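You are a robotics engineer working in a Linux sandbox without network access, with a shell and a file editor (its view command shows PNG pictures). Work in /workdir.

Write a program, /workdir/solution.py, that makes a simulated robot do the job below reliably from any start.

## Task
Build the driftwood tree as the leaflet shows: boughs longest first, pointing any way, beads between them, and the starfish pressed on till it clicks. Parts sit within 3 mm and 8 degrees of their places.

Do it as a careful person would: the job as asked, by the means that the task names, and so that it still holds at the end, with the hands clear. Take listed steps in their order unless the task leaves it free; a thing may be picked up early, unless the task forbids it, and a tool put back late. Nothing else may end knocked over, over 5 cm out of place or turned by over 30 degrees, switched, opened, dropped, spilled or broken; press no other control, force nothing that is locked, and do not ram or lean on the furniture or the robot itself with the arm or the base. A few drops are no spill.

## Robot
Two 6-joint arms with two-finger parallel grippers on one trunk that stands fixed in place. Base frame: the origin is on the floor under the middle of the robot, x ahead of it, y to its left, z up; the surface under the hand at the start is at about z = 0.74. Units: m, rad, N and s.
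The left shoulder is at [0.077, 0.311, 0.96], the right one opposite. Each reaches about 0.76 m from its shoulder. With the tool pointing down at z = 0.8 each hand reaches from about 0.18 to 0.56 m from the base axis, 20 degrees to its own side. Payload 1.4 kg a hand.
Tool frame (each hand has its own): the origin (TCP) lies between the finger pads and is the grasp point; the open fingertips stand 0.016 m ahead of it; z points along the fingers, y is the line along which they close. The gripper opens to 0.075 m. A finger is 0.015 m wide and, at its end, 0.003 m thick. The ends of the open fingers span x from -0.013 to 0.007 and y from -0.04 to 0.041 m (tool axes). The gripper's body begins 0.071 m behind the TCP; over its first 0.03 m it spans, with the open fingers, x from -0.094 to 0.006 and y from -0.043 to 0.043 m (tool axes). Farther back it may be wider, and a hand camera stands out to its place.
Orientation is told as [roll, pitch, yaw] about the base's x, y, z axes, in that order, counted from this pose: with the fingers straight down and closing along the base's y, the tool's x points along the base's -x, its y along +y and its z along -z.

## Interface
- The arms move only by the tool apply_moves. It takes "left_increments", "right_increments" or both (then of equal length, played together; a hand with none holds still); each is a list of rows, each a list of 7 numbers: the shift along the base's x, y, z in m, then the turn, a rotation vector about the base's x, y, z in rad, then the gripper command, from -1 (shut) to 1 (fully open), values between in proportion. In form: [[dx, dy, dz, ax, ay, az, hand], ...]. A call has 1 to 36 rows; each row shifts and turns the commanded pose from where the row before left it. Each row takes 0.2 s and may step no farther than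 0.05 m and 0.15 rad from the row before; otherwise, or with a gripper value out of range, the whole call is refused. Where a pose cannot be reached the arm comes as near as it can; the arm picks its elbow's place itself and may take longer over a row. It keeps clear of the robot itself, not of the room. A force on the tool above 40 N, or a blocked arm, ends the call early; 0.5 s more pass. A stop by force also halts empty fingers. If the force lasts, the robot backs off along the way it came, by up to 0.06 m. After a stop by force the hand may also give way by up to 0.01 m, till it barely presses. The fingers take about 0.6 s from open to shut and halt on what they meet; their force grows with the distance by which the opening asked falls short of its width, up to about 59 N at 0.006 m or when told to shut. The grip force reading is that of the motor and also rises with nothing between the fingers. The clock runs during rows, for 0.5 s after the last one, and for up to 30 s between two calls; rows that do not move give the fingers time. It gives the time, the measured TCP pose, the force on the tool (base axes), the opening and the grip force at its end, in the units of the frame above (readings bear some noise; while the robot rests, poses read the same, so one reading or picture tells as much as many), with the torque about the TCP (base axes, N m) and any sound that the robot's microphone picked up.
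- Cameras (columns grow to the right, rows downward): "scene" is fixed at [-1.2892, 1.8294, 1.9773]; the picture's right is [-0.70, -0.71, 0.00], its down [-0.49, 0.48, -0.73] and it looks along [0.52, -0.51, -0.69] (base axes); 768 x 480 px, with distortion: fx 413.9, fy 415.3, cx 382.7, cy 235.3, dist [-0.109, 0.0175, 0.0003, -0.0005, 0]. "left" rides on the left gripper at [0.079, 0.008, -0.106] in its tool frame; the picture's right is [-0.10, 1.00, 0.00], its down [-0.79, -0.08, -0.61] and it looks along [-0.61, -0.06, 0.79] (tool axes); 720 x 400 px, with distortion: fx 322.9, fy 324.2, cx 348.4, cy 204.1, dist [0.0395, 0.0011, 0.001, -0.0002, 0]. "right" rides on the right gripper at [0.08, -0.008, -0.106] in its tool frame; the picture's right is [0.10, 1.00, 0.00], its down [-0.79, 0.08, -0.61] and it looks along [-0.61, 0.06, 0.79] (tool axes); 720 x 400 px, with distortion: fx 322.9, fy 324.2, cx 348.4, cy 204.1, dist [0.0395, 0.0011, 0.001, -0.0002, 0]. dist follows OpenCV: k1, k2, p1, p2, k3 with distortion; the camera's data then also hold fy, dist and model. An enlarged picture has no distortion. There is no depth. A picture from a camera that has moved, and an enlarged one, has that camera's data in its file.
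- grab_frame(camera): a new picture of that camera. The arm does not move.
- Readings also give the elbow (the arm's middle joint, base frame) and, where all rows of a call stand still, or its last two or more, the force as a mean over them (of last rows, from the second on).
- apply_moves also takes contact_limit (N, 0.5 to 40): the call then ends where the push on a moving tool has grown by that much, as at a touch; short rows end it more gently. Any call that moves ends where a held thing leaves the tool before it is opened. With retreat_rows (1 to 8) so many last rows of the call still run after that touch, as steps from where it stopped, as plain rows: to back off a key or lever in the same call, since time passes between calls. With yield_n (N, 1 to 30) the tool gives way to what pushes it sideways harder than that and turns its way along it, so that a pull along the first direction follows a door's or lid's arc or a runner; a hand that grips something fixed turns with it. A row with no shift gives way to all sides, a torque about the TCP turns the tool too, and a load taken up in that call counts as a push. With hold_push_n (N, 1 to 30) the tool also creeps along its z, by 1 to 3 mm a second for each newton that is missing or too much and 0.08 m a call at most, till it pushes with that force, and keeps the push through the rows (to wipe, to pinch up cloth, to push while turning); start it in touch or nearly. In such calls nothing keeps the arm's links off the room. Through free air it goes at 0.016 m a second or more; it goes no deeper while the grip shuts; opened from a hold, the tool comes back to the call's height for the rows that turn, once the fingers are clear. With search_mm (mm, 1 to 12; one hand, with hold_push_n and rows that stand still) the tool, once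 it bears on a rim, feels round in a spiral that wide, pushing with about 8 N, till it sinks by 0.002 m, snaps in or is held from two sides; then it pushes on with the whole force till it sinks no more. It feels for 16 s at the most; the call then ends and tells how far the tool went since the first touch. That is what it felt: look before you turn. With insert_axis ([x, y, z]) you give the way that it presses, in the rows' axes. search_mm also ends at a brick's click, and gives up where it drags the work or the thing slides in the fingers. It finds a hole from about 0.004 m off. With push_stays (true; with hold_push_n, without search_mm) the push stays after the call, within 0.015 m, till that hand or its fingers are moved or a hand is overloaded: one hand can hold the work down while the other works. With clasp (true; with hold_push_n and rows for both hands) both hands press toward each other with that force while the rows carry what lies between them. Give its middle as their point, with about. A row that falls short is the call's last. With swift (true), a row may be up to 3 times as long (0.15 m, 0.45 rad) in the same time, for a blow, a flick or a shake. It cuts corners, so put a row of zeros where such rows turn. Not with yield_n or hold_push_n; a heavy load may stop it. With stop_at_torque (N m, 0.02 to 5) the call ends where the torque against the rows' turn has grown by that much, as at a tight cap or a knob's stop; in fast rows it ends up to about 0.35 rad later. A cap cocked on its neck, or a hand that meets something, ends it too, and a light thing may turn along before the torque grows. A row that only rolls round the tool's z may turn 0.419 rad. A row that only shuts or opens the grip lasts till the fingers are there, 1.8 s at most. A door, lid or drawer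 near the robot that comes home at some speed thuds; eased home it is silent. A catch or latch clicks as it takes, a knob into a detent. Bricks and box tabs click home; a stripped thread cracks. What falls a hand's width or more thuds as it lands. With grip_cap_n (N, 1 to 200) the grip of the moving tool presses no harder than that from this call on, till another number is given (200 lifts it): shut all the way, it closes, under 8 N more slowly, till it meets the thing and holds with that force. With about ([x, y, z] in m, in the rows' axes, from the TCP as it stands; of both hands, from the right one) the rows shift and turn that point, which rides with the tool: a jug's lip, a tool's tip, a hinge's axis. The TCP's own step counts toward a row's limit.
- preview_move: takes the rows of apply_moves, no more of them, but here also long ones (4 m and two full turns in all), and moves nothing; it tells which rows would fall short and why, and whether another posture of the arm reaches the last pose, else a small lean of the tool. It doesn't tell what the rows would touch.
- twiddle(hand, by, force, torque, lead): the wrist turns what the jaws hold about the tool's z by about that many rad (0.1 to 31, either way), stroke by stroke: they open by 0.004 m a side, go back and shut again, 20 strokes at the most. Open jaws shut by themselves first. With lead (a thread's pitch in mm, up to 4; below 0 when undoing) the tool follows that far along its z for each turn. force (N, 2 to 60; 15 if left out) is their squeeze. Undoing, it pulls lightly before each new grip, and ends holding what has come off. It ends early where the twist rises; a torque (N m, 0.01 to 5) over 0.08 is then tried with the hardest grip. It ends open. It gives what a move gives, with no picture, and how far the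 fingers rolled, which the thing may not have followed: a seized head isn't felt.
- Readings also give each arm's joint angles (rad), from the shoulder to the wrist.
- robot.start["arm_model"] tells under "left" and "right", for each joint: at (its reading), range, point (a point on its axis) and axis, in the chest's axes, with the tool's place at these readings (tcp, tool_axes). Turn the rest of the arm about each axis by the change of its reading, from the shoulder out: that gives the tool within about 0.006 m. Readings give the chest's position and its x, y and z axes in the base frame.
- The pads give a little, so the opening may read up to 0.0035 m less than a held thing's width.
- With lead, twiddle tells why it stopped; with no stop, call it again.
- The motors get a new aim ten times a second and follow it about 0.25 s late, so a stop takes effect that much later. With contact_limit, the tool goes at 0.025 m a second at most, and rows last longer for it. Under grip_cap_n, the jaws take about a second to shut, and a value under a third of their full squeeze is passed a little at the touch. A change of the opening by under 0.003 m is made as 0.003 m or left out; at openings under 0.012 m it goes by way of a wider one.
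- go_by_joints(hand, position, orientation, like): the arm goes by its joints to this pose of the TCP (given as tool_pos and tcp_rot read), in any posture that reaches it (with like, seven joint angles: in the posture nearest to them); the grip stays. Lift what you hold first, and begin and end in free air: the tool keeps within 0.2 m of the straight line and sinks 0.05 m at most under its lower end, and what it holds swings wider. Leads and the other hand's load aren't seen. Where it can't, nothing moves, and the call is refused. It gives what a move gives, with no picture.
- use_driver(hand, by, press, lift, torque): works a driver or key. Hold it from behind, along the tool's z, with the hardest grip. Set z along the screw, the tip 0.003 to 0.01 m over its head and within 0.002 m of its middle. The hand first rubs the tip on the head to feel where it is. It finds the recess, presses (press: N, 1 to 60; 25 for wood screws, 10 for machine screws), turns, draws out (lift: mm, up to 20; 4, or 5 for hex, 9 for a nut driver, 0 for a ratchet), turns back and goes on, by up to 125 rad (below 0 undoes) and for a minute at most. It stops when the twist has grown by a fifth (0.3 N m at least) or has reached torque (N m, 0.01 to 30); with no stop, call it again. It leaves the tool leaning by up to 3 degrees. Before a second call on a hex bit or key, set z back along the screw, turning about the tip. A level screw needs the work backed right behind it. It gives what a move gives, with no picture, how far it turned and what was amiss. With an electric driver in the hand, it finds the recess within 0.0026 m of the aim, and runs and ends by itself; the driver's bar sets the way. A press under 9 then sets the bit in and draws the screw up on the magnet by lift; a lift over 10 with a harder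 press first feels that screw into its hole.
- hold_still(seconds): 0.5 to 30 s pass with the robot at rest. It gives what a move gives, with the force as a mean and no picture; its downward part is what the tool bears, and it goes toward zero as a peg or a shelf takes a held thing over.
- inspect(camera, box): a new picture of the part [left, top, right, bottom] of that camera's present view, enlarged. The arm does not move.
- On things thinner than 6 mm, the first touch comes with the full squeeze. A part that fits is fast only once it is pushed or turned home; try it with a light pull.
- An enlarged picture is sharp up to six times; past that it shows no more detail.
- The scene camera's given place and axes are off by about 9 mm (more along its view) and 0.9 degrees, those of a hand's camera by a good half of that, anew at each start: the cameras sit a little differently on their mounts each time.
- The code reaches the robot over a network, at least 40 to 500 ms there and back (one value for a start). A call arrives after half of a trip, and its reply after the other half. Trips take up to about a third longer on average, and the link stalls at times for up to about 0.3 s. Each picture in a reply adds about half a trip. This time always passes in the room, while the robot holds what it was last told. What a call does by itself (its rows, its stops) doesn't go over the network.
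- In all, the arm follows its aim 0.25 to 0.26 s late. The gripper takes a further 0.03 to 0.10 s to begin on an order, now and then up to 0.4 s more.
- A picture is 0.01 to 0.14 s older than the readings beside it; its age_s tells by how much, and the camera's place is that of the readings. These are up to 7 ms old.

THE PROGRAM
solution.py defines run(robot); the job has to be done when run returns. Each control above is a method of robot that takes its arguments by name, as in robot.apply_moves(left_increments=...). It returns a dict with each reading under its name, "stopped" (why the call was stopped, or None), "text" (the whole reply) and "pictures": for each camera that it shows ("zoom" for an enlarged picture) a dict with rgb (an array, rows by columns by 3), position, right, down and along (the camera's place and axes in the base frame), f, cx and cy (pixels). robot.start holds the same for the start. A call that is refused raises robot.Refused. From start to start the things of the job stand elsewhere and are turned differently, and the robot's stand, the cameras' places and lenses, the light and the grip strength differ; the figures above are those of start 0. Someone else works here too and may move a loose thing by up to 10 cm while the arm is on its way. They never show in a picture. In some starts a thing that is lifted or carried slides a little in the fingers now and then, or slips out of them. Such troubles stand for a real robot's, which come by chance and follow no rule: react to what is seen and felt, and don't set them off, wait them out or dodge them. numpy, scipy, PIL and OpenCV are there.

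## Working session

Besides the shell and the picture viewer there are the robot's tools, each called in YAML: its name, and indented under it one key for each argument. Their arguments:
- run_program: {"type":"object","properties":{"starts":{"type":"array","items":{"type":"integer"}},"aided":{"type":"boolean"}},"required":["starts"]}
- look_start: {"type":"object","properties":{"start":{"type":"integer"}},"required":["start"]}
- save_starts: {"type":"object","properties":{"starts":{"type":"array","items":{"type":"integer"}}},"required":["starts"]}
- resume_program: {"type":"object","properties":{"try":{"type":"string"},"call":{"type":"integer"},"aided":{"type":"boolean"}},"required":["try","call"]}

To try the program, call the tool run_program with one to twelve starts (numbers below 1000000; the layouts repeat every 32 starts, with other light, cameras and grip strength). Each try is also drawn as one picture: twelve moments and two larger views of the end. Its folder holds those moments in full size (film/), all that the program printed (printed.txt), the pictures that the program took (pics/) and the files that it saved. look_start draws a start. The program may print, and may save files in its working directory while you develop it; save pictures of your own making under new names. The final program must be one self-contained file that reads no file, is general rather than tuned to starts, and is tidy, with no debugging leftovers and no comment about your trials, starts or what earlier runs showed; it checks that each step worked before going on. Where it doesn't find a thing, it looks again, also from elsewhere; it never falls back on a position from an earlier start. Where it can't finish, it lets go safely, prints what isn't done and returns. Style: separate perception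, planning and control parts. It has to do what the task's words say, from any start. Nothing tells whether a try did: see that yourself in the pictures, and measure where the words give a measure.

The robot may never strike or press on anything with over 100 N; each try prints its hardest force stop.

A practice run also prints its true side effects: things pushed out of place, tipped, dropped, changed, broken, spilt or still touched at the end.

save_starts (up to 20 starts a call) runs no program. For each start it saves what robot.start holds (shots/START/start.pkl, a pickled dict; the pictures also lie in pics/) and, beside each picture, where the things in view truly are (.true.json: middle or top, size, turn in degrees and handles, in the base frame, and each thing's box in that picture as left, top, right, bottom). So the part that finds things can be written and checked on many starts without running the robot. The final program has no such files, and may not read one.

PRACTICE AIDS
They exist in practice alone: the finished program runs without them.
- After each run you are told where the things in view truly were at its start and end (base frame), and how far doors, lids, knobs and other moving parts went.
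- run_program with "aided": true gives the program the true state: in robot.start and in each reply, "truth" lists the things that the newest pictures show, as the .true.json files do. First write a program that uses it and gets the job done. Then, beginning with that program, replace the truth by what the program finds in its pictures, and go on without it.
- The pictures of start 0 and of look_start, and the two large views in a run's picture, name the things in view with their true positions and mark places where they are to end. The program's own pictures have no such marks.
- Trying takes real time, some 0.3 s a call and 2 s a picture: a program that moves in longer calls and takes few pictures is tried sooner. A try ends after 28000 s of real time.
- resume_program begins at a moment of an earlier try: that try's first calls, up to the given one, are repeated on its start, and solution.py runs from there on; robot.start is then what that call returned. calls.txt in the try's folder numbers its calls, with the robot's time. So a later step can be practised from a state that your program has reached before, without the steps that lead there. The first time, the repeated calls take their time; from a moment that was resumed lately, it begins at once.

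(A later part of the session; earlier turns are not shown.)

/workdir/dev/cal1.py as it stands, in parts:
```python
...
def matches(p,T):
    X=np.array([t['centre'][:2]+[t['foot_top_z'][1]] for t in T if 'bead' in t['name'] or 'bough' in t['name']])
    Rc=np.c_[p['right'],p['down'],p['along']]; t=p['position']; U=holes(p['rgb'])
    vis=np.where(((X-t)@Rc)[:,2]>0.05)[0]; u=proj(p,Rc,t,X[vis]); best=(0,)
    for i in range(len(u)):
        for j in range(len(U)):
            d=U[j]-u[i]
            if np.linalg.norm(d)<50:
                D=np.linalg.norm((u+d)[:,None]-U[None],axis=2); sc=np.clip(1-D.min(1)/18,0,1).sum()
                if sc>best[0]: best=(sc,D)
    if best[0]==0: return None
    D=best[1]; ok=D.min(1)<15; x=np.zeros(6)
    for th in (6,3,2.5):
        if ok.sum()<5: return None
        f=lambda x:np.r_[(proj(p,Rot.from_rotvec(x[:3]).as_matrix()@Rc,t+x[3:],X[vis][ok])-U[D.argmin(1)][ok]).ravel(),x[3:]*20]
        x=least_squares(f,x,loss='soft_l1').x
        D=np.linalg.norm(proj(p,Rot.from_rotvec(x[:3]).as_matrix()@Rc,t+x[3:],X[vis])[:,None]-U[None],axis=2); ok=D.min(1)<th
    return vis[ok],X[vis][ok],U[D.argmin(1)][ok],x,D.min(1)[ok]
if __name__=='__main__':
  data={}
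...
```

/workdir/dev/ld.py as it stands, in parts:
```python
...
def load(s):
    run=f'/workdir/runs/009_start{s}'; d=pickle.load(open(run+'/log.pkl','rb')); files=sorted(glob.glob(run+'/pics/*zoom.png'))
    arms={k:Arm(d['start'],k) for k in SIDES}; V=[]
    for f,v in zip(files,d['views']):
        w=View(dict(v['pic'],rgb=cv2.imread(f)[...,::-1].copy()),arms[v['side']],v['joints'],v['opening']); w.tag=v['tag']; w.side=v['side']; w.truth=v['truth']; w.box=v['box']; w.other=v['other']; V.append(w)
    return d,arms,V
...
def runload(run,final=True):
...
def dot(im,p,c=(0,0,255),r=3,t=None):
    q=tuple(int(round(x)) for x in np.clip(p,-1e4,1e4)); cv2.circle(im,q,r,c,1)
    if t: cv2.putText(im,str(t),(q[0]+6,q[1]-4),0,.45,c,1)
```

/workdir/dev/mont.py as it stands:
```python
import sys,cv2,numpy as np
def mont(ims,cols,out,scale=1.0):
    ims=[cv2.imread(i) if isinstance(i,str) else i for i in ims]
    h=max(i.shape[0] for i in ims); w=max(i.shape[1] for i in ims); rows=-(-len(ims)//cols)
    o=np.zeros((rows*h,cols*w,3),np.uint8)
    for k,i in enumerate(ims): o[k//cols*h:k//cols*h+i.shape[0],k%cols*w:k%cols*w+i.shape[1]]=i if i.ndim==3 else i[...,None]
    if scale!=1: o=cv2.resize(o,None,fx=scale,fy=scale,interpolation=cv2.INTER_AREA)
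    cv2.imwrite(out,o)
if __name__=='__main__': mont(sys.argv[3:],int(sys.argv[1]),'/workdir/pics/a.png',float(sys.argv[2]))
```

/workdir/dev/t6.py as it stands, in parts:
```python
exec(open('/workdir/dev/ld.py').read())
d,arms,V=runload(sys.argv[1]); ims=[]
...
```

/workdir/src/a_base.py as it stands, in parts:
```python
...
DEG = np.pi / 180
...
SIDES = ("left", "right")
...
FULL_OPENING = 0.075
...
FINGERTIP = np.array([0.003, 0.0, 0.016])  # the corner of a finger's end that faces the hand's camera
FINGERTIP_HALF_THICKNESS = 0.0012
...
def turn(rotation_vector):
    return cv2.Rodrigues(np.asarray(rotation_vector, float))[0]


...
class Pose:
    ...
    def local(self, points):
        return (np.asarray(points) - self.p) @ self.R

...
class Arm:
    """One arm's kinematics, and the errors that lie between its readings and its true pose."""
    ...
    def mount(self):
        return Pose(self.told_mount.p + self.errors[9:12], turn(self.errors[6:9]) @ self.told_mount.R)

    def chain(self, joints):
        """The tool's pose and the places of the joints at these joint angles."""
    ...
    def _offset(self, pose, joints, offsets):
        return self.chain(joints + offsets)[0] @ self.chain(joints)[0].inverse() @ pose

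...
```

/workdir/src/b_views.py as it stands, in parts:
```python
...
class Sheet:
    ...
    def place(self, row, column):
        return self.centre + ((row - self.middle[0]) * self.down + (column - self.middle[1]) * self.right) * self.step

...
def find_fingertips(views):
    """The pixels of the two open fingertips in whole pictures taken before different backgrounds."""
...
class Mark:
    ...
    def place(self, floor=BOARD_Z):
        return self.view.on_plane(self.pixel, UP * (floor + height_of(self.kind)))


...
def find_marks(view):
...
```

View /workdir/pics/a.png

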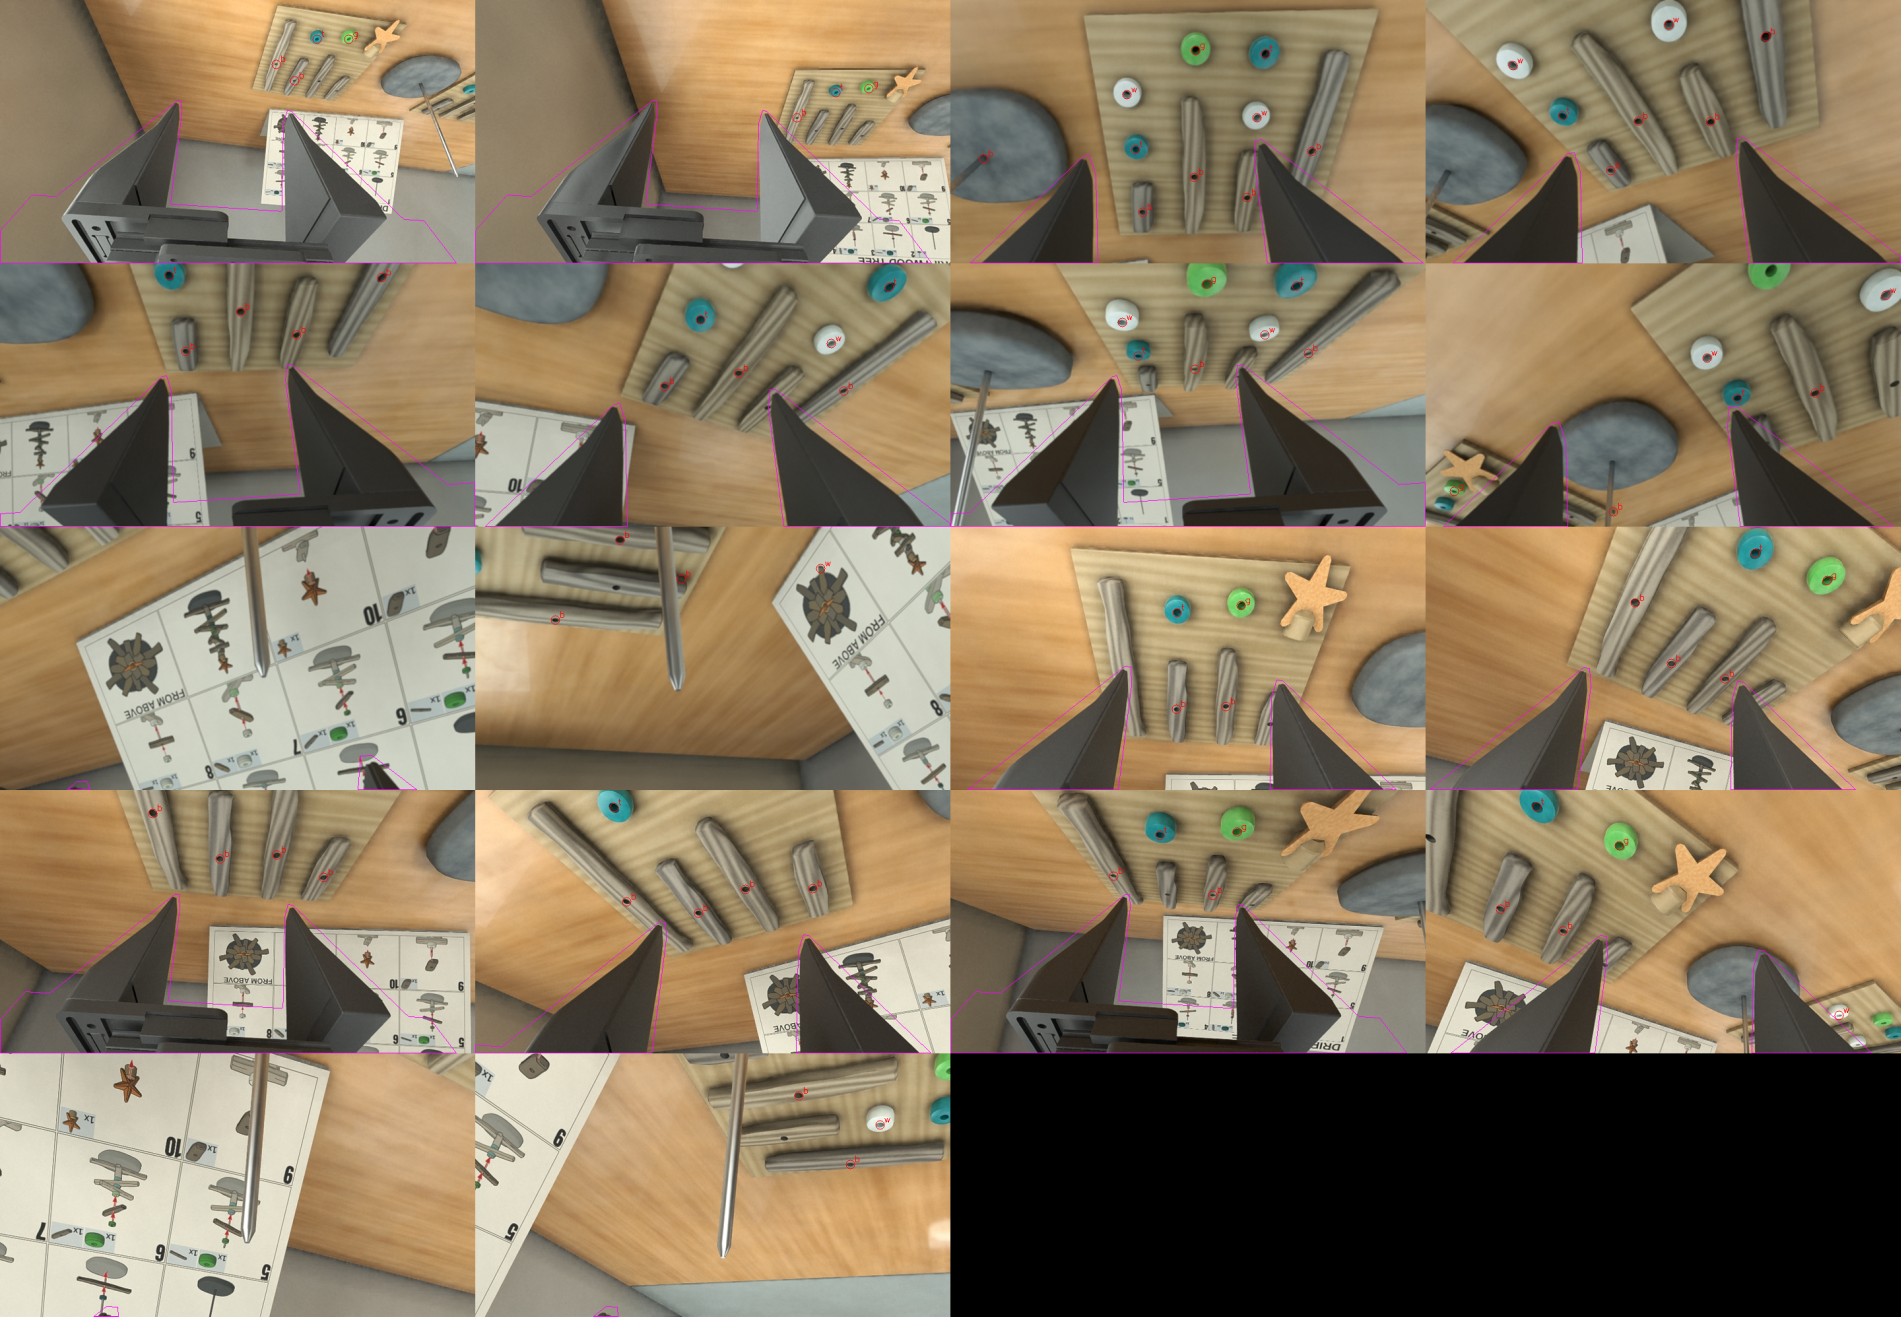

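run_program:
  starts: [2,3,5,6,9,11,14,16,17]
  aided: true

```text
start 2: the program ran to its end; ended at 74 s after 54 calls; force stops 0; side effects: none; picture: runs/011_start2/film.png
truly, at the start (base frame, m): driftwood bough middle [0.505, -0.323, 0.755], turned -9.0 degrees; teal glass bead middle [0.523, 0.151, 0.754], turned -84.0 degrees; driftwood bough middle [0.51, 0.324, 0.755], turned 4.0 degrees; teal glass bead middle [0.442, -0.252, 0.754], turned -101.0 degrees; driftwood bough middle [0.549, 0.212, 0.755], turned 7.0 degrees; teal glass bead middle [0.426, 0.258, 0.754], turned -84.0 degrees; driftwood bough middle [0.562, -0.217, 0.755], turned -9.0 degrees; green glass bead middle [0.444, -0.193, 0.754], turned -101.0 degrees; driftwood bough middle [0.56, -0.275, 0.755], turned -13.0 degrees; green glass bead middle [0.428, 0.2, 0.754], turned -84.0 degrees; driftwood bough middle [0.571, 0.272, 0.755], turned 7.0 degrees; white glass bead middle [0.481, 0.263, 0.754], turned -84.0 degrees; driftwood bough middle [0.599, -0.165, 0.755], turned -9.0 degrees; white glass bead middle [0.458, 0.144, 0.754], turned -84.0 degrees; driftwood bough middle [0.599, 0.158, 0.755], turned 4.0 degrees; starfish topper middle [0.433, -0.137, 0.756], turned -172.0 degrees
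truly, at the end (base frame, m): driftwood bough middle [0.505, -0.323, 0.755], turned -9.0 degrees; teal glass bead middle [0.523, 0.151, 0.754], turned -84.0 degrees; driftwood bough middle [0.51, 0.324, 0.755], turned 4.0 degrees; teal glass bead middle [0.442, -0.252, 0.754], turned -101.0 degrees; driftwood bough middle [0.549, 0.212, 0.755], turned 7.0 degrees; teal glass bead middle [0.426, 0.258, 0.754], turned -84.0 degrees; driftwood bough middle [0.562, -0.217, 0.755], turned -9.0 degrees; green glass bead middle [0.444, -0.193, 0.754], turned -101.0 degrees; driftwood bough middle [0.56, -0.275, 0.755], turned -13.0 degrees; green glass bead middle [0.428, 0.2, 0.754], turned -84.0 degrees; driftwood bough middle [0.571, 0.272, 0.755], turned 7.0 degrees; white glass bead middle [0.481, 0.263, 0.754], turned -84.0 degrees; driftwood bough middle [0.599, -0.165, 0.755], turned -9.0 degrees; white glass bead middle [0.458, 0.144, 0.754], turned -84.0 degrees; driftwood bough middle [0.599, 0.158, 0.755], turned 4.0 degrees; starfish topper middle [0.433, -0.137, 0.756], turned -172.0 degrees

start 3: the program ran to its end; ended at 87 s after 54 calls; force stops 0; side effects: none; picture: runs/011_start3/film.png
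truly, at the start (base frame, m): driftwood bough middle [0.498, -0.188, 0.755], turned 3.0 degrees; teal glass bead middle [0.432, 0.313, 0.754], turned -111.0 degrees; driftwood bough middle [0.499, 0.474, 0.755], turned -23.0 degrees; teal glass bead middle [0.423, -0.131, 0.754], turned -89.0 degrees; driftwood bough middle [0.483, 0.356, 0.755], turned -20.0 degrees; teal glass bead middle [0.394, 0.452, 0.754], turned -111.0 degrees; driftwood bough middle [0.533, -0.072, 0.755], turned 3.0 degrees; green glass bead middle [0.412, -0.073, 0.754], turned -89.0 degrees; driftwood bough middle [0.543, -0.129, 0.755], turned -1.0 degrees; green glass bead middle [0.37, 0.399, 0.754], turned -111.0 degrees; driftwood bough middle [0.529, 0.4, 0.755], turned -20.0 degrees; white glass bead middle [0.445, 0.432, 0.754], turned -111.0 degrees; driftwood bough middle [0.558, -0.013, 0.755], turned 3.0 degrees; white glass bead middle [0.371, 0.336, 0.754], turned -111.0 degrees; driftwood bough middle [0.504, 0.285, 0.755], turned -23.0 degrees; starfish topper middle [0.357, 0.01, 0.748], turned -165.0 degrees
truly, at the end (base frame, m): driftwood bough middle [0.498, -0.188, 0.755], turned 3.0 degrees; teal glass bead middle [0.432, 0.313, 0.754], turned -111.0 degrees; driftwood bough middle [0.499, 0.474, 0.755], turned -23.0 degrees; teal glass bead middle [0.423, -0.131, 0.754], turned -89.0 degrees; driftwood bough middle [0.483, 0.356, 0.755], turned -20.0 degrees; teal glass bead middle [0.394, 0.452, 0.754], turned -111.0 degrees; driftwood bough middle [0.533, -0.072, 0.755], turned 3.0 degrees; green glass bead middle [0.412, -0.073, 0.754], turned -89.0 degrees; driftwood bough middle [0.543, -0.129, 0.755], turned -1.0 degrees; green glass bead middle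 [0.37, 0.399, 0.754], turned -111.0 degrees; driftwood bough middle [0.529, 0.4, 0.755], turned -20.0 degrees; white glass bead middle [0.445, 0.432, 0.754], turned -111.0 degrees; driftwood bough middle [0.558, -0.013, 0.755], turned 3.0 degrees; white glass bead middle [0.371, 0.336, 0.754], turned -111.0 degrees; driftwood bough middle [0.504, 0.285, 0.755], turned -23.0 degrees; starfish topper middle [0.357, 0.01, 0.748], turned -165.0 degrees

start 5: the program ran to its end; ended at 69 s after 54 calls; force stops 0; side effects: none; picture: runs/011_start5/film.png
truly, at the start (base frame, m): driftwood bough middle [0.547, -0.327, 0.755], turned 5.0 degrees; teal glass bead middle [0.504, 0.201, 0.754], turned -91.0 degrees; driftwood bough middle [0.511, 0.375, 0.755], turned -3.0 degrees; teal glass bead middle [0.468, -0.274, 0.754], turned -87.0 degrees; driftwood bough middle [0.537, 0.259, 0.755], turned 0.0 degrees; teal glass bead middle [0.421, 0.318, 0.754], turned -91.0 degrees; driftwood bough middle [0.576, -0.21, 0.755], turned 5.0 degrees; green glass bead middle [0.455, -0.217, 0.754], turned -87.0 degrees; driftwood bough middle [0.588, -0.267, 0.755], turned 1.0 degrees; green glass bead middle [0.416, 0.26, 0.754], turned -91.0 degrees; driftwood bough middle [0.566, 0.316, 0.755], turned 0.0 degrees; white glass bead middle [0.476, 0.318, 0.754], turned -91.0 degrees; driftwood bough middle [0.601, -0.134, 0.755], turned 16.0 degrees; white glass bead middle [0.458, 0.195, 0.754], turned -157.0 degrees; driftwood bough middle [0.581, 0.2, 0.755], turned -3.0 degrees; starfish topper middle [0.429, -0.081, 0.748], turned 98.0 degrees
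truly, at the end (base frame, m): driftwood bough middle [0.547, -0.327, 0.755], turned 5.0 degrees; teal glass bead middle [0.504, 0.201, 0.754], turned -91.0 degrees; driftwood bough middle [0.511, 0.375, 0.755], turned -3.0 degrees; teal glass bead middle [0.468, -0.274, 0.754], turned -87.0 degrees; driftwood bough middle [0.537, 0.259, 0.755], turned 0.0 degrees; teal glass bead middle [0.421, 0.318, 0.754], turned -91.0 degrees; driftwood bough middle [0.576, -0.21, 0.755], turned 5.0 degrees; green glass bead middle [0.455, -0.217, 0.754], turned -87.0 degrees; driftwood bough middle [0.588, -0.267, 0.755], turned 1.0 degrees; green glass bead middle [0.416, 0.26, 0.754], turned -91.0 degrees; driftwood bough middle [0.566, 0.316, 0.755], turned 0.0 degrees; white glass bead middle [0.476, 0.318, 0.754], turned -91.0 degrees; driftwood bough middle [0.601, -0.134, 0.755], turned 16.0 degrees; white glass bead middle [0.458, 0.195, 0.754], turned -157.0 degrees; driftwood bough middle [0.581, 0.2, 0.755], turned -3.0 degrees; starfish topper middle [0.429, -0.081, 0.748], turned 98.0 degrees

start 6: the program ran to its end; ended at 70 s after 54 calls; force stops 0; side effects: none; picture: runs/011_start6/film.png
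truly, at the start (base frame, m): driftwood bough middle [0.517, -0.191, 0.755], turned 4.0 degrees; teal glass bead middle [0.497, 0.297, 0.754], turned -93.0 degrees; driftwood bough middle [0.51, 0.47, 0.755], turned -5.0 degrees; teal glass bead middle [0.44, -0.136, 0.754], turned -88.0 degrees; driftwood bough middle [0.532, 0.353, 0.755], turned -2.0 degrees; teal glass bead middle [0.418, 0.417, 0.754], turned -93.0 degrees; driftwood bough middle [0.549, -0.074, 0.755], turned 4.0 degrees; green glass bead middle [0.428, -0.079, 0.754], turned -88.0 degrees; driftwood bough middle [0.56, -0.131, 0.755], turned 0.0 degrees; green glass bead middle [0.411, 0.359, 0.754], turned -93.0 degrees; driftwood bough middle [0.563, 0.41, 0.755], turned -2.0 degrees; white glass bead middle [0.473, 0.414, 0.754], turned -93.0 degrees; driftwood bough middle [0.572, -0.015, 0.755], turned 4.0 degrees; white glass bead middle [0.421, 0.285, 0.754], turned 5.0 degrees; driftwood bough middle [0.574, 0.293, 0.755], turned -5.0 degrees; starfish topper middle [0.383, -0.03, 0.751], turned 22.0 degrees
truly, at the end (base frame, m): driftwood bough middle [0.517, -0.191, 0.755], turned 4.0 degrees; teal glass bead middle [0.497, 0.297, 0.754], turned -93.0 degrees; driftwood bough middle [0.51, 0.47, 0.755], turned -5.0 degrees; teal glass bead middle [0.44, -0.136, 0.754], turned -88.0 degrees; driftwood bough middle [0.532, 0.353, 0.755], turned -2.0 degrees; teal glass bead middle [0.418, 0.417, 0.754], turned -93.0 degrees; driftwood bough middle [0.549, -0.074, 0.755], turned 4.0 degrees; green glass bead middle [0.428, -0.079, 0.754], turned -88.0 degrees; driftwood bough middle [0.56, -0.131, 0.755], turned 0.0 degrees; green glass bead middle [0.411, 0.359, 0.754],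 turned -93.0 degrees; driftwood bough middle [0.563, 0.41, 0.755], turned -2.0 degrees; white glass bead middle [0.473, 0.414, 0.754], turned -93.0 degrees; driftwood bough middle [0.572, -0.015, 0.755], turned 4.0 degrees; white glass bead middle [0.421, 0.285, 0.754], turned 5.0 degrees; driftwood bough middle [0.574, 0.293, 0.755], turned -5.0 degrees; starfish topper middle [0.383, -0.03, 0.751], turned 22.0 degrees

start 9: the program ran to its end; ended at 78 s after 54 calls; force stops 0; side effects: none; picture: runs/011_start9/film.png
truly, at the start (base frame, m): driftwood bough middle [0.484, -0.138, 0.755], turned 6.0 degrees; teal glass bead middle [0.434, 0.362, 0.754], turned -98.0 degrees; driftwood bough middle [0.463, 0.533, 0.755], turned -10.0 degrees; teal glass bead middle [0.405, -0.072, 0.754], turned 3.0 degrees; driftwood bough middle [0.473, 0.415, 0.755], turned -7.0 degrees; teal glass bead middle [0.366, 0.489, 0.754], turned -98.0 degrees; driftwood bough middle [0.512, -0.021, 0.755], turned 6.0 degrees; green glass bead middle [0.391, -0.029, 0.754], turned -86.0 degrees; driftwood bough middle [0.525, -0.077, 0.755], turned 2.0 degrees; green glass bead middle [0.354, 0.432, 0.754], turned -98.0 degrees; driftwood bough middle [0.509, 0.468, 0.755], turned -7.0 degrees; white glass bead middle [0.42, 0.481, 0.754], turned -98.0 degrees; driftwood bough middle [0.534, 0.039, 0.755], turned 6.0 degrees; white glass bead middle [0.36, 0.367, 0.754], turned -136.0 degrees; driftwood bough middle [0.507, 0.332, 0.755], turned -169.0 degrees; starfish topper middle [0.331, 0.064, 0.748], turned -52.0 degrees
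truly, at the end (base frame, m): driftwood bough middle [0.484, -0.138, 0.755], turned 6.0 degrees; teal glass bead middle [0.434, 0.362, 0.754], turned -98.0 degrees; driftwood bough middle [0.463, 0.533, 0.755], turned -10.0 degrees; teal glass bead middle [0.405, -0.072, 0.754], turned 3.0 degrees; driftwood bough middle [0.473, 0.415, 0.755], turned -7.0 degrees; teal glass bead middle [0.366, 0.489, 0.754], turned -98.0 degrees; driftwood bough middle [0.512, -0.021, 0.755], turned 6.0 degrees; green glass bead middle [0.391, -0.029, 0.754], turned -86.0 degrees; driftwood bough middle [0.525, -0.077, 0.755], turned 2.0 degrees; green glass bead middle [0.354, 0.432, 0.754], turned -98.0 degrees; driftwood bough middle [0.509, 0.468, 0.755], turned -7.0 degrees; white glass bead middle [0.42, 0.481, 0.754], turned -98.0 degrees; driftwood bough middle [0.534, 0.039, 0.755], turned 6.0 degrees; white glass bead middle [0.36, 0.367, 0.754], turned -136.0 degrees; driftwood bough middle [0.507, 0.332, 0.755], turned -169.0 degrees; starfish topper middle [0.331, 0.064, 0.748], turned -52.0 degrees

start 11: the program ran to its end; ended at 70 s after 54 calls; force stops 0; side effects: none; picture: runs/011_start11/film.png
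truly, at the start (base frame, m): driftwood bough middle [0.418, -0.136, 0.755], turned 2.0 degrees; teal glass bead middle [0.41, 0.355, 0.754], turned -92.0 degrees; driftwood bough middle [0.42, 0.528, 0.755], turned -4.0 degrees; teal glass bead middle [0.343, -0.079, 0.754], turned -90.0 degrees; driftwood bough middle [0.443, 0.412, 0.755], turned -1.0 degrees; teal glass bead middle [0.328, 0.473, 0.754], turned -92.0 degrees; driftwood bough middle [0.454, -0.021, 0.755], turned 2.0 degrees; green glass bead middle [0.352, -0.032, 0.754], turned -69.0 degrees; driftwood bough middle [0.463, -0.079, 0.755], turned -2.0 degrees; green glass bead middle [0.322, 0.416, 0.754], turned -92.0 degrees; driftwood bough middle [0.473, 0.469, 0.755], turned -1.0 degrees; white glass bead middle [0.383, 0.472, 0.754], turned -92.0 degrees; driftwood bough middle [0.48, 0.037, 0.755], turned 2.0 degrees; white glass bead middle [0.345, 0.357, 0.754], turned -92.0 degrees; driftwood bough middle [0.486, 0.352, 0.755], turned -4.0 degrees; starfish topper middle [0.378, 0.073, 0.753], turned -161.0 degrees
truly, at the end (base frame, m): driftwood bough middle [0.418, -0.136, 0.755], turned 2.0 degrees; teal glass bead middle [0.41, 0.355, 0.754], turned -92.0 degrees; driftwood bough middle [0.42, 0.528, 0.755], turned -4.0 degrees; teal glass bead middle [0.343, -0.079, 0.754], turned -90.0 degrees; driftwood bough middle [0.443, 0.412, 0.755], turned -1.0 degrees; teal glass bead middle [0.328, 0.473, 0.754], turned -92.0 degrees; driftwood bough middle [0.454, -0.021, 0.755], turned 2.0 degrees; green glass bead middle [0.352, -0.032, 0.754], turned -69.0 degrees; driftwood bough middle [0.463, -0.079, 0.755], turned -2.0 degrees; green glass bead middle [0.322, 0.416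, 0.754], turned -92.0 degrees; driftwood bough middle [0.473, 0.469, 0.755], turned -1.0 degrees; white glass bead middle [0.383, 0.472, 0.754], turned -92.0 degrees; driftwood bough middle [0.48, 0.037, 0.755], turned 2.0 degrees; white glass bead middle [0.345, 0.357, 0.754], turned -92.0 degrees; driftwood bough middle [0.486, 0.352, 0.755], turned -4.0 degrees; starfish topper middle [0.378, 0.073, 0.753], turned -161.0 degrees

start 14: the program ran to its end; ended at 77 s after 54 calls; force stops 0; side effects: none; picture: runs/011_start14/film.png
truly, at the start (base frame, m): driftwood bough middle [0.425, -0.135, 0.755], turned -4.0 degrees; teal glass bead middle [0.407, 0.375, 0.754], turned -83.0 degrees; driftwood bough middle [0.392, 0.548, 0.755], turned 5.0 degrees; teal glass bead middle [0.356, -0.07, 0.754], turned -96.0 degrees; driftwood bough middle [0.432, 0.436, 0.755], turned 8.0 degrees; teal glass bead middle [0.309, 0.48, 0.754], turned -83.0 degrees; driftwood bough middle [0.473, -0.024, 0.755], turned -4.0 degrees; green glass bead middle [0.352, -0.011, 0.754], turned -96.0 degrees; driftwood bough middle [0.476, -0.082, 0.755], turned -8.0 degrees; green glass bead middle [0.312, 0.422, 0.754], turned -83.0 degrees; driftwood bough middle [0.453, 0.497, 0.755], turned 8.0 degrees; white glass bead middle [0.364, 0.486, 0.754], turned -83.0 degrees; driftwood bough middle [0.505, 0.031, 0.755], turned -4.0 degrees; white glass bead middle [0.353, 0.384, 0.754], turned 106.0 degrees; driftwood bough middle [0.483, 0.383, 0.755], turned 5.0 degrees; starfish topper middle [0.327, 0.051, 0.755], turned -135.0 degrees
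truly, at the end (base frame, m): driftwood bough middle [0.425, -0.135, 0.755], turned -4.0 degrees; teal glass bead middle [0.407, 0.375, 0.754], turned -83.0 degrees; driftwood bough middle [0.392, 0.548, 0.755], turned 5.0 degrees; teal glass bead middle [0.356, -0.07, 0.754], turned -96.0 degrees; driftwood bough middle [0.432, 0.436, 0.755], turned 8.0 degrees; teal glass bead middle [0.309, 0.48, 0.754], turned -83.0 degrees; driftwood bough middle [0.473, -0.024, 0.755], turned -4.0 degrees; green glass bead middle [0.352, -0.011, 0.754], turned -96.0 degrees; driftwood bough middle [0.476, -0.082, 0.755], turned -8.0 degrees; green glass bead middle [0.312, 0.422, 0.754], turned -83.0 degrees; driftwood bough middle [0.453, 0.497, 0.755], turned 8.0 degrees; white glass bead middle [0.364, 0.486, 0.754], turned -83.0 degrees; driftwood bough middle [0.505, 0.031, 0.755], turned -4.0 degrees; white glass bead middle [0.353, 0.384, 0.754], turned 106.0 degrees; driftwood bough middle [0.483, 0.383, 0.755], turned 5.0 degrees; starfish topper middle [0.327, 0.051, 0.755], turned -135.0 degrees

start 16: the program ran to its end; ended at 77 s after 54 calls; force stops 0; side effects: none; picture: runs/011_start16/film.png
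truly, at the start (base frame, m): driftwood bough middle [0.53, -0.199, 0.755], turned 3.0 degrees; teal glass bead middle [0.51, 0.318, 0.754], turned -95.0 degrees; driftwood bough middle [0.53, 0.491, 0.755], turned -7.0 degrees; teal glass bead middle [0.47, -0.147, 0.754], turned -120.0 degrees; driftwood bough middle [0.547, 0.373, 0.755], turned -4.0 degrees; teal glass bead middle [0.436, 0.441, 0.754], turned -95.0 degrees; driftwood bough middle [0.565, -0.083, 0.755], turned 3.0 degrees; green glass bead middle [0.444, -0.084, 0.754], turned -89.0 degrees; driftwood bough middle [0.575, -0.141, 0.755], turned -1.0 degrees; green glass bead middle [0.427, 0.384, 0.754], turned -95.0 degrees; driftwood bough middle [0.58, 0.429, 0.755], turned -4.0 degrees; white glass bead middle [0.49, 0.436, 0.754], turned -95.0 degrees; driftwood bough middle [0.59, -0.025, 0.755], turned 3.0 degrees; white glass bead middle [0.446, 0.324, 0.754], turned -95.0 degrees; driftwood bough middle [0.595, 0.297, 0.755], turned 98.0 degrees; starfish topper middle [0.399, -0.036, 0.752], turned 50.0 degrees
truly, at the end (base frame, m): driftwood bough middle [0.53, -0.199, 0.755], turned 3.0 degrees; teal glass bead middle [0.51, 0.318, 0.754], turned -95.0 degrees; driftwood bough middle [0.53, 0.491, 0.755], turned -7.0 degrees; teal glass bead middle [0.47, -0.147, 0.754], turned -120.0 degrees; driftwood bough middle [0.547, 0.373, 0.755], turned -4.0 degrees; teal glass bead middle [0.436, 0.441, 0.754], turned -95.0 degrees; driftwood bough middle [0.565, -0.083, 0.755], turned 3.0 degrees; green glass bead middle [0.444, -0.084, 0.754], turned -89.0 degrees; driftwood bough middle [0.575, -0.141, 0.755], turned -1.0 degrees; green glass bead middle [0.427, 0.384, 0.754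], turned -95.0 degrees; driftwood bough middle [0.58, 0.429, 0.755], turned -4.0 degrees; white glass bead middle [0.49, 0.436, 0.754], turned -95.0 degrees; driftwood bough middle [0.59, -0.025, 0.755], turned 3.0 degrees; white glass bead middle [0.446, 0.324, 0.754], turned -95.0 degrees; driftwood bough middle [0.595, 0.297, 0.755], turned 98.0 degrees; starfish topper middle [0.399, -0.036, 0.752], turned 50.0 degrees

start 17: the program ran to its end; ended at 73 s after 54 calls; force stops 0; side effects: none; picture: runs/011_start17/film.png
truly, at the start (base frame, m): driftwood bough middle [0.528, -0.306, 0.755], turned 2.0 degrees; teal glass bead middle [0.48, 0.208, 0.754], turned -78.0 degrees; driftwood bough middle [0.495, 0.389, 0.755], turned -1.0 degrees; teal glass bead middle [0.466, -0.241, 0.754], turned -116.0 degrees; driftwood bough middle [0.525, 0.274, 0.755], turned 2.0 degrees; teal glass bead middle [0.407, 0.329, 0.754], turned -89.0 degrees; driftwood bough middle [0.565, -0.191, 0.755], turned 2.0 degrees; green glass bead middle [0.444, -0.19, 0.754], turned -90.0 degrees; driftwood bough middle [0.574, -0.248, 0.755], turned -2.0 degrees; green glass bead middle [0.404, 0.271, 0.754], turned -89.0 degrees; driftwood bough middle [0.552, 0.333, 0.755], turned 2.0 degrees; white glass bead middle [0.462, 0.331, 0.754], turned -89.0 degrees; driftwood bough middle [0.591, -0.133, 0.755], turned 2.0 degrees; white glass bead middle [0.43, 0.214, 0.754], turned -89.0 degrees; driftwood bough middle [0.572, 0.217, 0.755], turned -1.0 degrees; starfish topper middle [0.451, -0.088, 0.752], turned 15.0 degrees
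truly, at the end (base frame, m): driftwood bough middle [0.528, -0.306, 0.755], turned 2.0 degrees; teal glass bead middle [0.48, 0.208, 0.754], turned -78.0 degrees; driftwood bough middle [0.495, 0.389, 0.755], turned -1.0 degrees; teal glass bead middle [0.466, -0.241, 0.754], turned -116.0 degrees; driftwood bough middle [0.525, 0.274, 0.755], turned 2.0 degrees; teal glass bead middle [0.407, 0.329, 0.754], turned -89.0 degrees; driftwood bough middle [0.565, -0.191, 0.755], turned 2.0 degrees; green glass bead middle [0.444, -0.19, 0.754], turned -90.0 degrees; driftwood bough middle [0.574, -0.248, 0.755], turned -2.0 degrees; green glass bead middle [0.404, 0.271, 0.754], turned -89.0 degrees; driftwood bough middle [0.552, 0.333, 0.755], turned 2.0 degrees; white glass bead middle [0.462, 0.331, 0.754], turned -89.0 degrees; driftwood bough middle [0.591, -0.133, 0.755], turned 2.0 degrees; white glass bead middle [0.43, 0.214, 0.754], turned -89.0 degrees; driftwood bough middle [0.572, 0.217, 0.755], turned -1.0 degrees; starfish topper middle [0.451, -0.088, 0.752], turned 15.0 degrees
```

```bash
cd /workdir && cat > dev/t7.py <<'E'
exec(open('/workdir/dev/ld.py').read())
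RUNS=['010_start0']+['011_start%d'%s for s in (2,3,5,6,9,11,14,16,17)]
def torques(arm,q):
    tool,P=arm.chain(q); R=np.eye(3); A=[]
    for ax,an in zip(arm.axes,q-arm.at): A.append(R@ax); R=R@turn(ax*an)
    M=[((P[1]+P[2])/2,1.4,1),((P[2]+P[3])/2,1.0,2),((P[3]+P[4])/2,.4,3),(tool@np.array([-.044,0,-.166]),.35,4),(tool@np.array([-.044,0,-.09]),.7,5),(tool@np.array([.07,0,-.12]),.12,5)]
    return np.array([sum(A[j]@np.cross(c-P[j],[0,0,-9.81*m]) for c,m,k in M if k>=j) for j in range(6)])
if __name__=='__main__':
  D=[]
  for run in RUNS:
    d,arms,V=runload(run); T=[t for t in d['start']['truth'] if 'star' not in t['name']]; C=np.array([t['centre'][:2]+[t['foot_top_z'][1]] for t in T]); K=[t['name'].split()[0].replace('driftwood','bough') for t in T]
    for k in SIDES:
        W=[v for v in V if v.side==k]; tips=find_fingertips(W[:5]); obs=[]
        for v in W[:11]:
            o=[]
            for m in find_marks(v):
                dd=np.linalg.norm(C-m.place(),axis=1)+(np.array(K)!=m.kind); j=dd.argmin()
                if dd[j]<0.028: o.append((*C[j],*m.pixel,j))
            v.rgb=None; obs.append((v,np.array(o).reshape(-1,6),torques(arms[k],v.joints)))
        D.append((run,k,arms[k],tips,obs))
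  pickle.dump(D,open('/workdir/dev/D.pkl','wb'))
E
python3 dev/t7.py; cat > dev/t8.py <<'E'
exec(open('/workdir/dev/ld.py').read())
D=pickle.load(open('/workdir/dev/D.pkl','rb'))
TIPS=FINGERTIP+np.outer([-1,1],[0,FULL_OPENING/2+FINGERTIP_HALF_THICKNESS,0])
def fit(arm,tips,obs,sag,usetips=True):
    sp=np.r_[Arm.ERROR_SPREAD[:9],.01,.01,.01,sag]
    def f(x):
        o=[]; arm.errors=x[:12]
        for v,m,tq in obs:
            cam=arm._offset(v.reading,v.joints,x[:6]+x[12:]*tq)@arm.mount; l=cam.local(m[:,:3]); o.append(((l[:,:2]/l[:,2:]*v.f+v.centre-m[:,3:5])*300/v.f).ravel())
        v=obs[0][0]; l=arm.mount.local(TIPS); t=(l[:,:2]/l[:,2:]*v.f+v.centre-tips).ravel()
        return np.r_[np.concatenate(o),t*3*usetips,.5*x/sp]
    r=optimize.least_squares(f,np.zeros(18),loss='soft_l1',f_scale=.7,x_scale=sp); return r.x,np.median(abs(r.fun[:-22])),r.fun[-22:-18]/3
X=[]
for run,k,arm,tips,obs in D:
    x0,m0,t0=fit(arm,tips,obs,np.full(6,1e-7),False); x1,m1,t1=fit(arm,tips,obs,np.full(6,1e-7)); x,m,t=fit(arm,tips,obs,np.array([1e-6,.004,.004,.02,.02,.02]))
    X.append(x); print(run[4:],k[0],'%.2f %.2f %.2f'%(m0,m1,m),(x[:9]/DEG).round(1),(x[9:12]*1e3).round(1),(x[13:]*1e3).round(1),t.round(1))
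X=np.array(X); S=np.r_[np.full(9,1/DEG),np.full(9,1e3)]; print((X.mean(0)*S).round(1)); print((X.std(0)*S).round(1))
print(np.array([o[2] for o in D[0][4]]).round(2))
E
python3 dev/t8.py
```

```text
start0 l 1.03 0.96 0.69 [ 0.1  1.4 -1.6  2.5  0.4  2.3 -1.  -0.7 -0.6] [-9.  -1.3  8.1] [-0.8  0.9 14.1 25.7  0.4] [ 0.2  0.  -0.1 -0. ]
start0 r 0.54 0.73 0.36 [ 0.5 -3.9  2.8 -2.5  0.6 -0.5  0.9  1.2  0.3] [-5.7  1.3 -6.2] [ 3.3 -0.8 12.1 79.4 -0.3] [ 0.4  0.1 -0.9  0.1]
start2 l 0.66 0.68 0.48 [ 0.3 -4.4  3.3 -3.4  0.4  1.6 -0.6  0.7  0.3] [ 8.1 -3.7 -3. ] [  3.3   0.7   6.5 120.8  -0.3] [ 2.1  0.1 -0.2  0.1]
start2 r 0.40 0.37 0.38 [-0.4 -2.3  2.  -1.7 -0.6 -1.  -0.1  0.6  0.2] [-2.4 -3.2 -5.8] [  2.   -0.7   9.8 128.5   0.2] [ 0.4  0.1 -3.   0. ]
start3 l 1.26 1.58 0.89 [ 0.4  2.9 -2.4  4.6 -0.6 -1.  -0.7 -0.1 -0.2] [ 2.3  0.1 -3.4] [-1.6 -2.6 20.5 39.1 -0.5] [ 0.1  0.  -0.  -0.1]
start3 r 0.47 0.48 0.41 [ 0.6 -1.1  0.9 -1.2  1.7 -1.3 -0.2 -0.2 -0. ] [-10.4  -4.    4.2] [ 1.5 -0.7  5.2 18.3 -1.1] [ 0.2  0.  -6.9  0.1]
start5 l 0.52 0.49 0.36 [-0.6 -3.9  3.4 -2.8 -0.8  1.7 -0.3  0.6  0. ] [0.1 0.2 1.7] [  3.   -1.2  10.3 111.3  -0.6] [ 2.3  0.  -0.5  0.1]
start5 r 0.45 0.48 0.36 [-0.3 -3.4  2.8 -2.1 -0.7  1.8  0.6  0.9  0.6] [-7.9 -3.2 -8. ] [  3.1  -1.6  11.9 111.9   0.7] [ 0.3  0.1 -0.7  0. ]
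start6 l 0.61 1.13 0.68 [-2.5 -9.7  6.9 -8.2 -3.  -1.2 -0.1  2.1 -0.2] [-3.2 -1.4  2.4] [ 8.8  2.5  8.7  4.2 -0.1] [ 0.  -0.  -0.1 -0. ]
start6 r 1.02 0.98 0.75 [-2.   1.1  0.9  2.8 -1.6  1.3 -0.8  0.8 -0.2] [-11.2  -4.7   9.1] [-0.2 -5.7 12.7 51.7 -0.5] [ 0.1  0.  -0.2 -0. ]
start9 l 0.47 0.52 0.42 [-0.   0.  -0.1  0.5 -0.2  1.1 -0.4  0.1  0. ] [-4.5 -3.  -2.3] [ 0.7 -0.7 11.3  4.3  0.4] [ 0.3 -0.  -2.8  0.1]
start9 r 0.56 0.51 0.52 [ 0.9 -4.6  3.5 -3.8 -0.2 -1.5  0.3  1.   0.1] [-0.1  2.8 -1.7] [ 3.4  0.6 13.4 42.4 -0.6] [ 0.2  0.1 -0.2  0. ]
start11 l 0.86 0.90 0.73 [-1.2 -0.1 -0.1  1.7 -3.7 -1.2 -0.7 -0.4 -0. ] [-7.9 -0.2  2.9] [ 1.2 -2.8 19.  75.7 -0.3] [ 0.1 -0.  -0.1  0. ]
start11 r 0.75 0.82 0.77 [ -1.2   3.4  -0.9   1.5  -0.2 -11.9   0.6   0.1   8.3] [-4.3 20.  -7.9] [ -1.5  -3.   -6.7 -43.1  -0.1] [-13.7  -0.1  34.4  -0. ]
start14 l 0.73 0.76 0.60 [-0.3  0.3 -0.2  1.6 -1.6  0.8 -0.3  0.  -0.2] [ 1.1  1.9 -5.7] [ 0.6 -2.5 15.  41.3 -0.1] [ 0.3  0.  -0.2 -0. ]
start14 r 0.48 0.39 0.49 [ 0.4 -0.5  0.6 -0.2  1.9 -1.6 -0.5 -0.2  0. ] [-10.4   0.9  10.8] [ 0.6 -1.3  6.2 20.5  0.4] [ 0.2 -0.  -3.7  0.1]
start16 l 1.10 1.15 0.87 [ 0.6  1.9 -1.3  2.9  0.4 -0.  -0.   0.2 -0.2] [ 3.9  2.3 -6.7] [-1.  -1.1 16.6 58.5 -0.2] [ 0.3  0.  -0.2 -0. ]
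start16 r 0.37 0.49 0.56 [-0.7 -1.1  1.9  0.1 -0.7 -0.  -0.3  0.4  0.2] [-5.  -5.   5.9] [ 1.5 -4.7 16.2 42.8 -0.5] [ 0.4  0.1 -2.   0. ]
start17 l 0.64 0.67 0.42 [ 0.2 -0.6  0.3  0.9  0.8 -1.5 -0.2  0.3  0.2] [-14.4   3.    1.6] [  0.5  -1.   12.3 168.4   0.5] [ 0.9  0.1 -0.2  0. ]
start17 r 0.98 0.87 0.68 [-1.2 -0.2  0.   0.8 -1.9  2.7 -0.7 -0.1 -0.3] [-0.5 -1.9  0.4] [  0.2   1.2  10.  104.4   0.2] [ 0.2  0.  -0.2 -0. ]
[-0.3 -1.2  1.1 -0.3 -0.5 -0.5 -0.2  0.4  0.4 -4.1  0.1 -0.2  0.   1.4 -1.2 11.3 60.3 -0.1]
[ 0.9  3.   2.1  2.9  1.4  3.   0.5  0.6  1.8  5.6  5.2  5.7  0.   2.3  1.9  5.7 50.4  0.4]
[[ 0.    3.33  5.14  0.1   0.01  0.  ]
 [ 0.    3.85  5.11  0.06  0.03  0.  ]
 [ 0.    3.6   5.21  0.31 -0.    0.  ]
 [ 0.    3.39  5.49  0.59  0.01 -0.  ]
 [ 0.    3.66  5.27  0.28 -0.01  0.  ]
 [ 0.   10.34  5.02 -0.1  -0.01 -0.  ]
 [ 0.   10.31  5.38  0.31  0.02 -0.  ]
 [ 0.   10.85  5.48  0.45  0.    0.  ]
 [ 0.    9.9   5.41  0.38 -0.03 -0.  ]
 [ 0.    6.39  4.78  0.93  0.02  0.  ]
 [ 0.    6.58  5.22  0.38  0.03 -0.  ]]
```

```bash
cd /workdir && cat > dev/t9.py <<'E'
exec(open('/workdir/dev/ld.py').read())
RUNS=['010_start0']+['011_start%d'%s for s in (2,3,5,6,9,11,14,16,17)]; ims=[]
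for run in RUNS:
    d,arms,V=runload(run,False)
    for k in SIDES:
        W=[v for v in V if v.side==k][:5]; tips=find_fingertips(W); print(run,k,tips.ravel(),np.linalg.norm(tips[0]-tips[1]).round(1),W[0].opening,W[0].f)
        reds = [v.rgb[..., 0].astype(np.float32) for v in W]; red=np.percentile([i/np.median(i[:133]) for i in reds],70,axis=0)
        for t in tips:
            x,y=t.round().astype(int); im=cv2.cvtColor(cv2.resize(np.clip(red[y-15:y+25,x-20:x+20]*200,0,255).astype(np.uint8),None,fx=4,fy=4,interpolation=cv2.INTER_CUBIC),8); dot(im,(t-[x-20,y-15]+.5)*4-.5); ims.append(im)
mont(ims,8,'/workdir/pics/a.png',1)
E
python3 dev/t9.py
```

```text
010_start0 left [247.9354 168.5    440.6123 152.    ] 193.4 0.075 327.8
010_start0 right [266.1012 155.5    440.5156 170.75  ] 175.1 0.075 327.8
011_start2 left [273.0139 194.5    443.1418 179.5   ] 170.8 0.0749 327.8
011_start2 right [270.0102 159.     444.5    173.    ] 175.1 0.0749 327.8
011_start3 left [260.9267 180.     432.1988 165.25  ] 171.9 0.075 327.8
011_start3 right [264.4993 151.5    459.0175 167.    ] 195.1 0.075 327.8
011_start5 left [257.     185.75   437.2826 170.5   ] 180.9 0.075 327.8
011_start5 right [274.7162 148.25   449.3236 162.5   ] 175.2 0.075 327.8
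011_start6 left [262.5155 187.5    443.1625 172.75  ] 181.2 0.075 327.8
011_start6 right [260.4367 160.     453.9324 175.25  ] 194.1 0.075 327.8
011_start9 left [264.5721 168.75   445.3186 152.75  ] 181.5 0.075 327.8
011_start9 right [255.2863 167.75   429.9343 183.25  ] 175.3 0.075 327.8
011_start11 left [252.5975 165.75   437.9022 148.75  ] 186.1 0.075 327.8
011_start11 right [260.5592 160.     391.0149 164.    ] 130.5 0.075 327.8
011_start14 left [258.9539 174.25   429.316  160.25  ] 170.9 0.0749 327.8
011_start14 right [245.567 154.    446.776 170.   ] 201.8 0.0749 327.8
011_start16 left [261.4144 180.     428.803  166.75  ] 167.9 0.075 327.8
011_start16 right [268.0487 168.25   454.4516 182.75  ] 187.0 0.075 327.8
011_start17 left [244.6662 159.75   434.0213 142.75  ] 190.1 0.0751 327.8
011_start17 right [258.5366 164.25   435.4473 178.75  ] 177.5 0.0751 327.8
```

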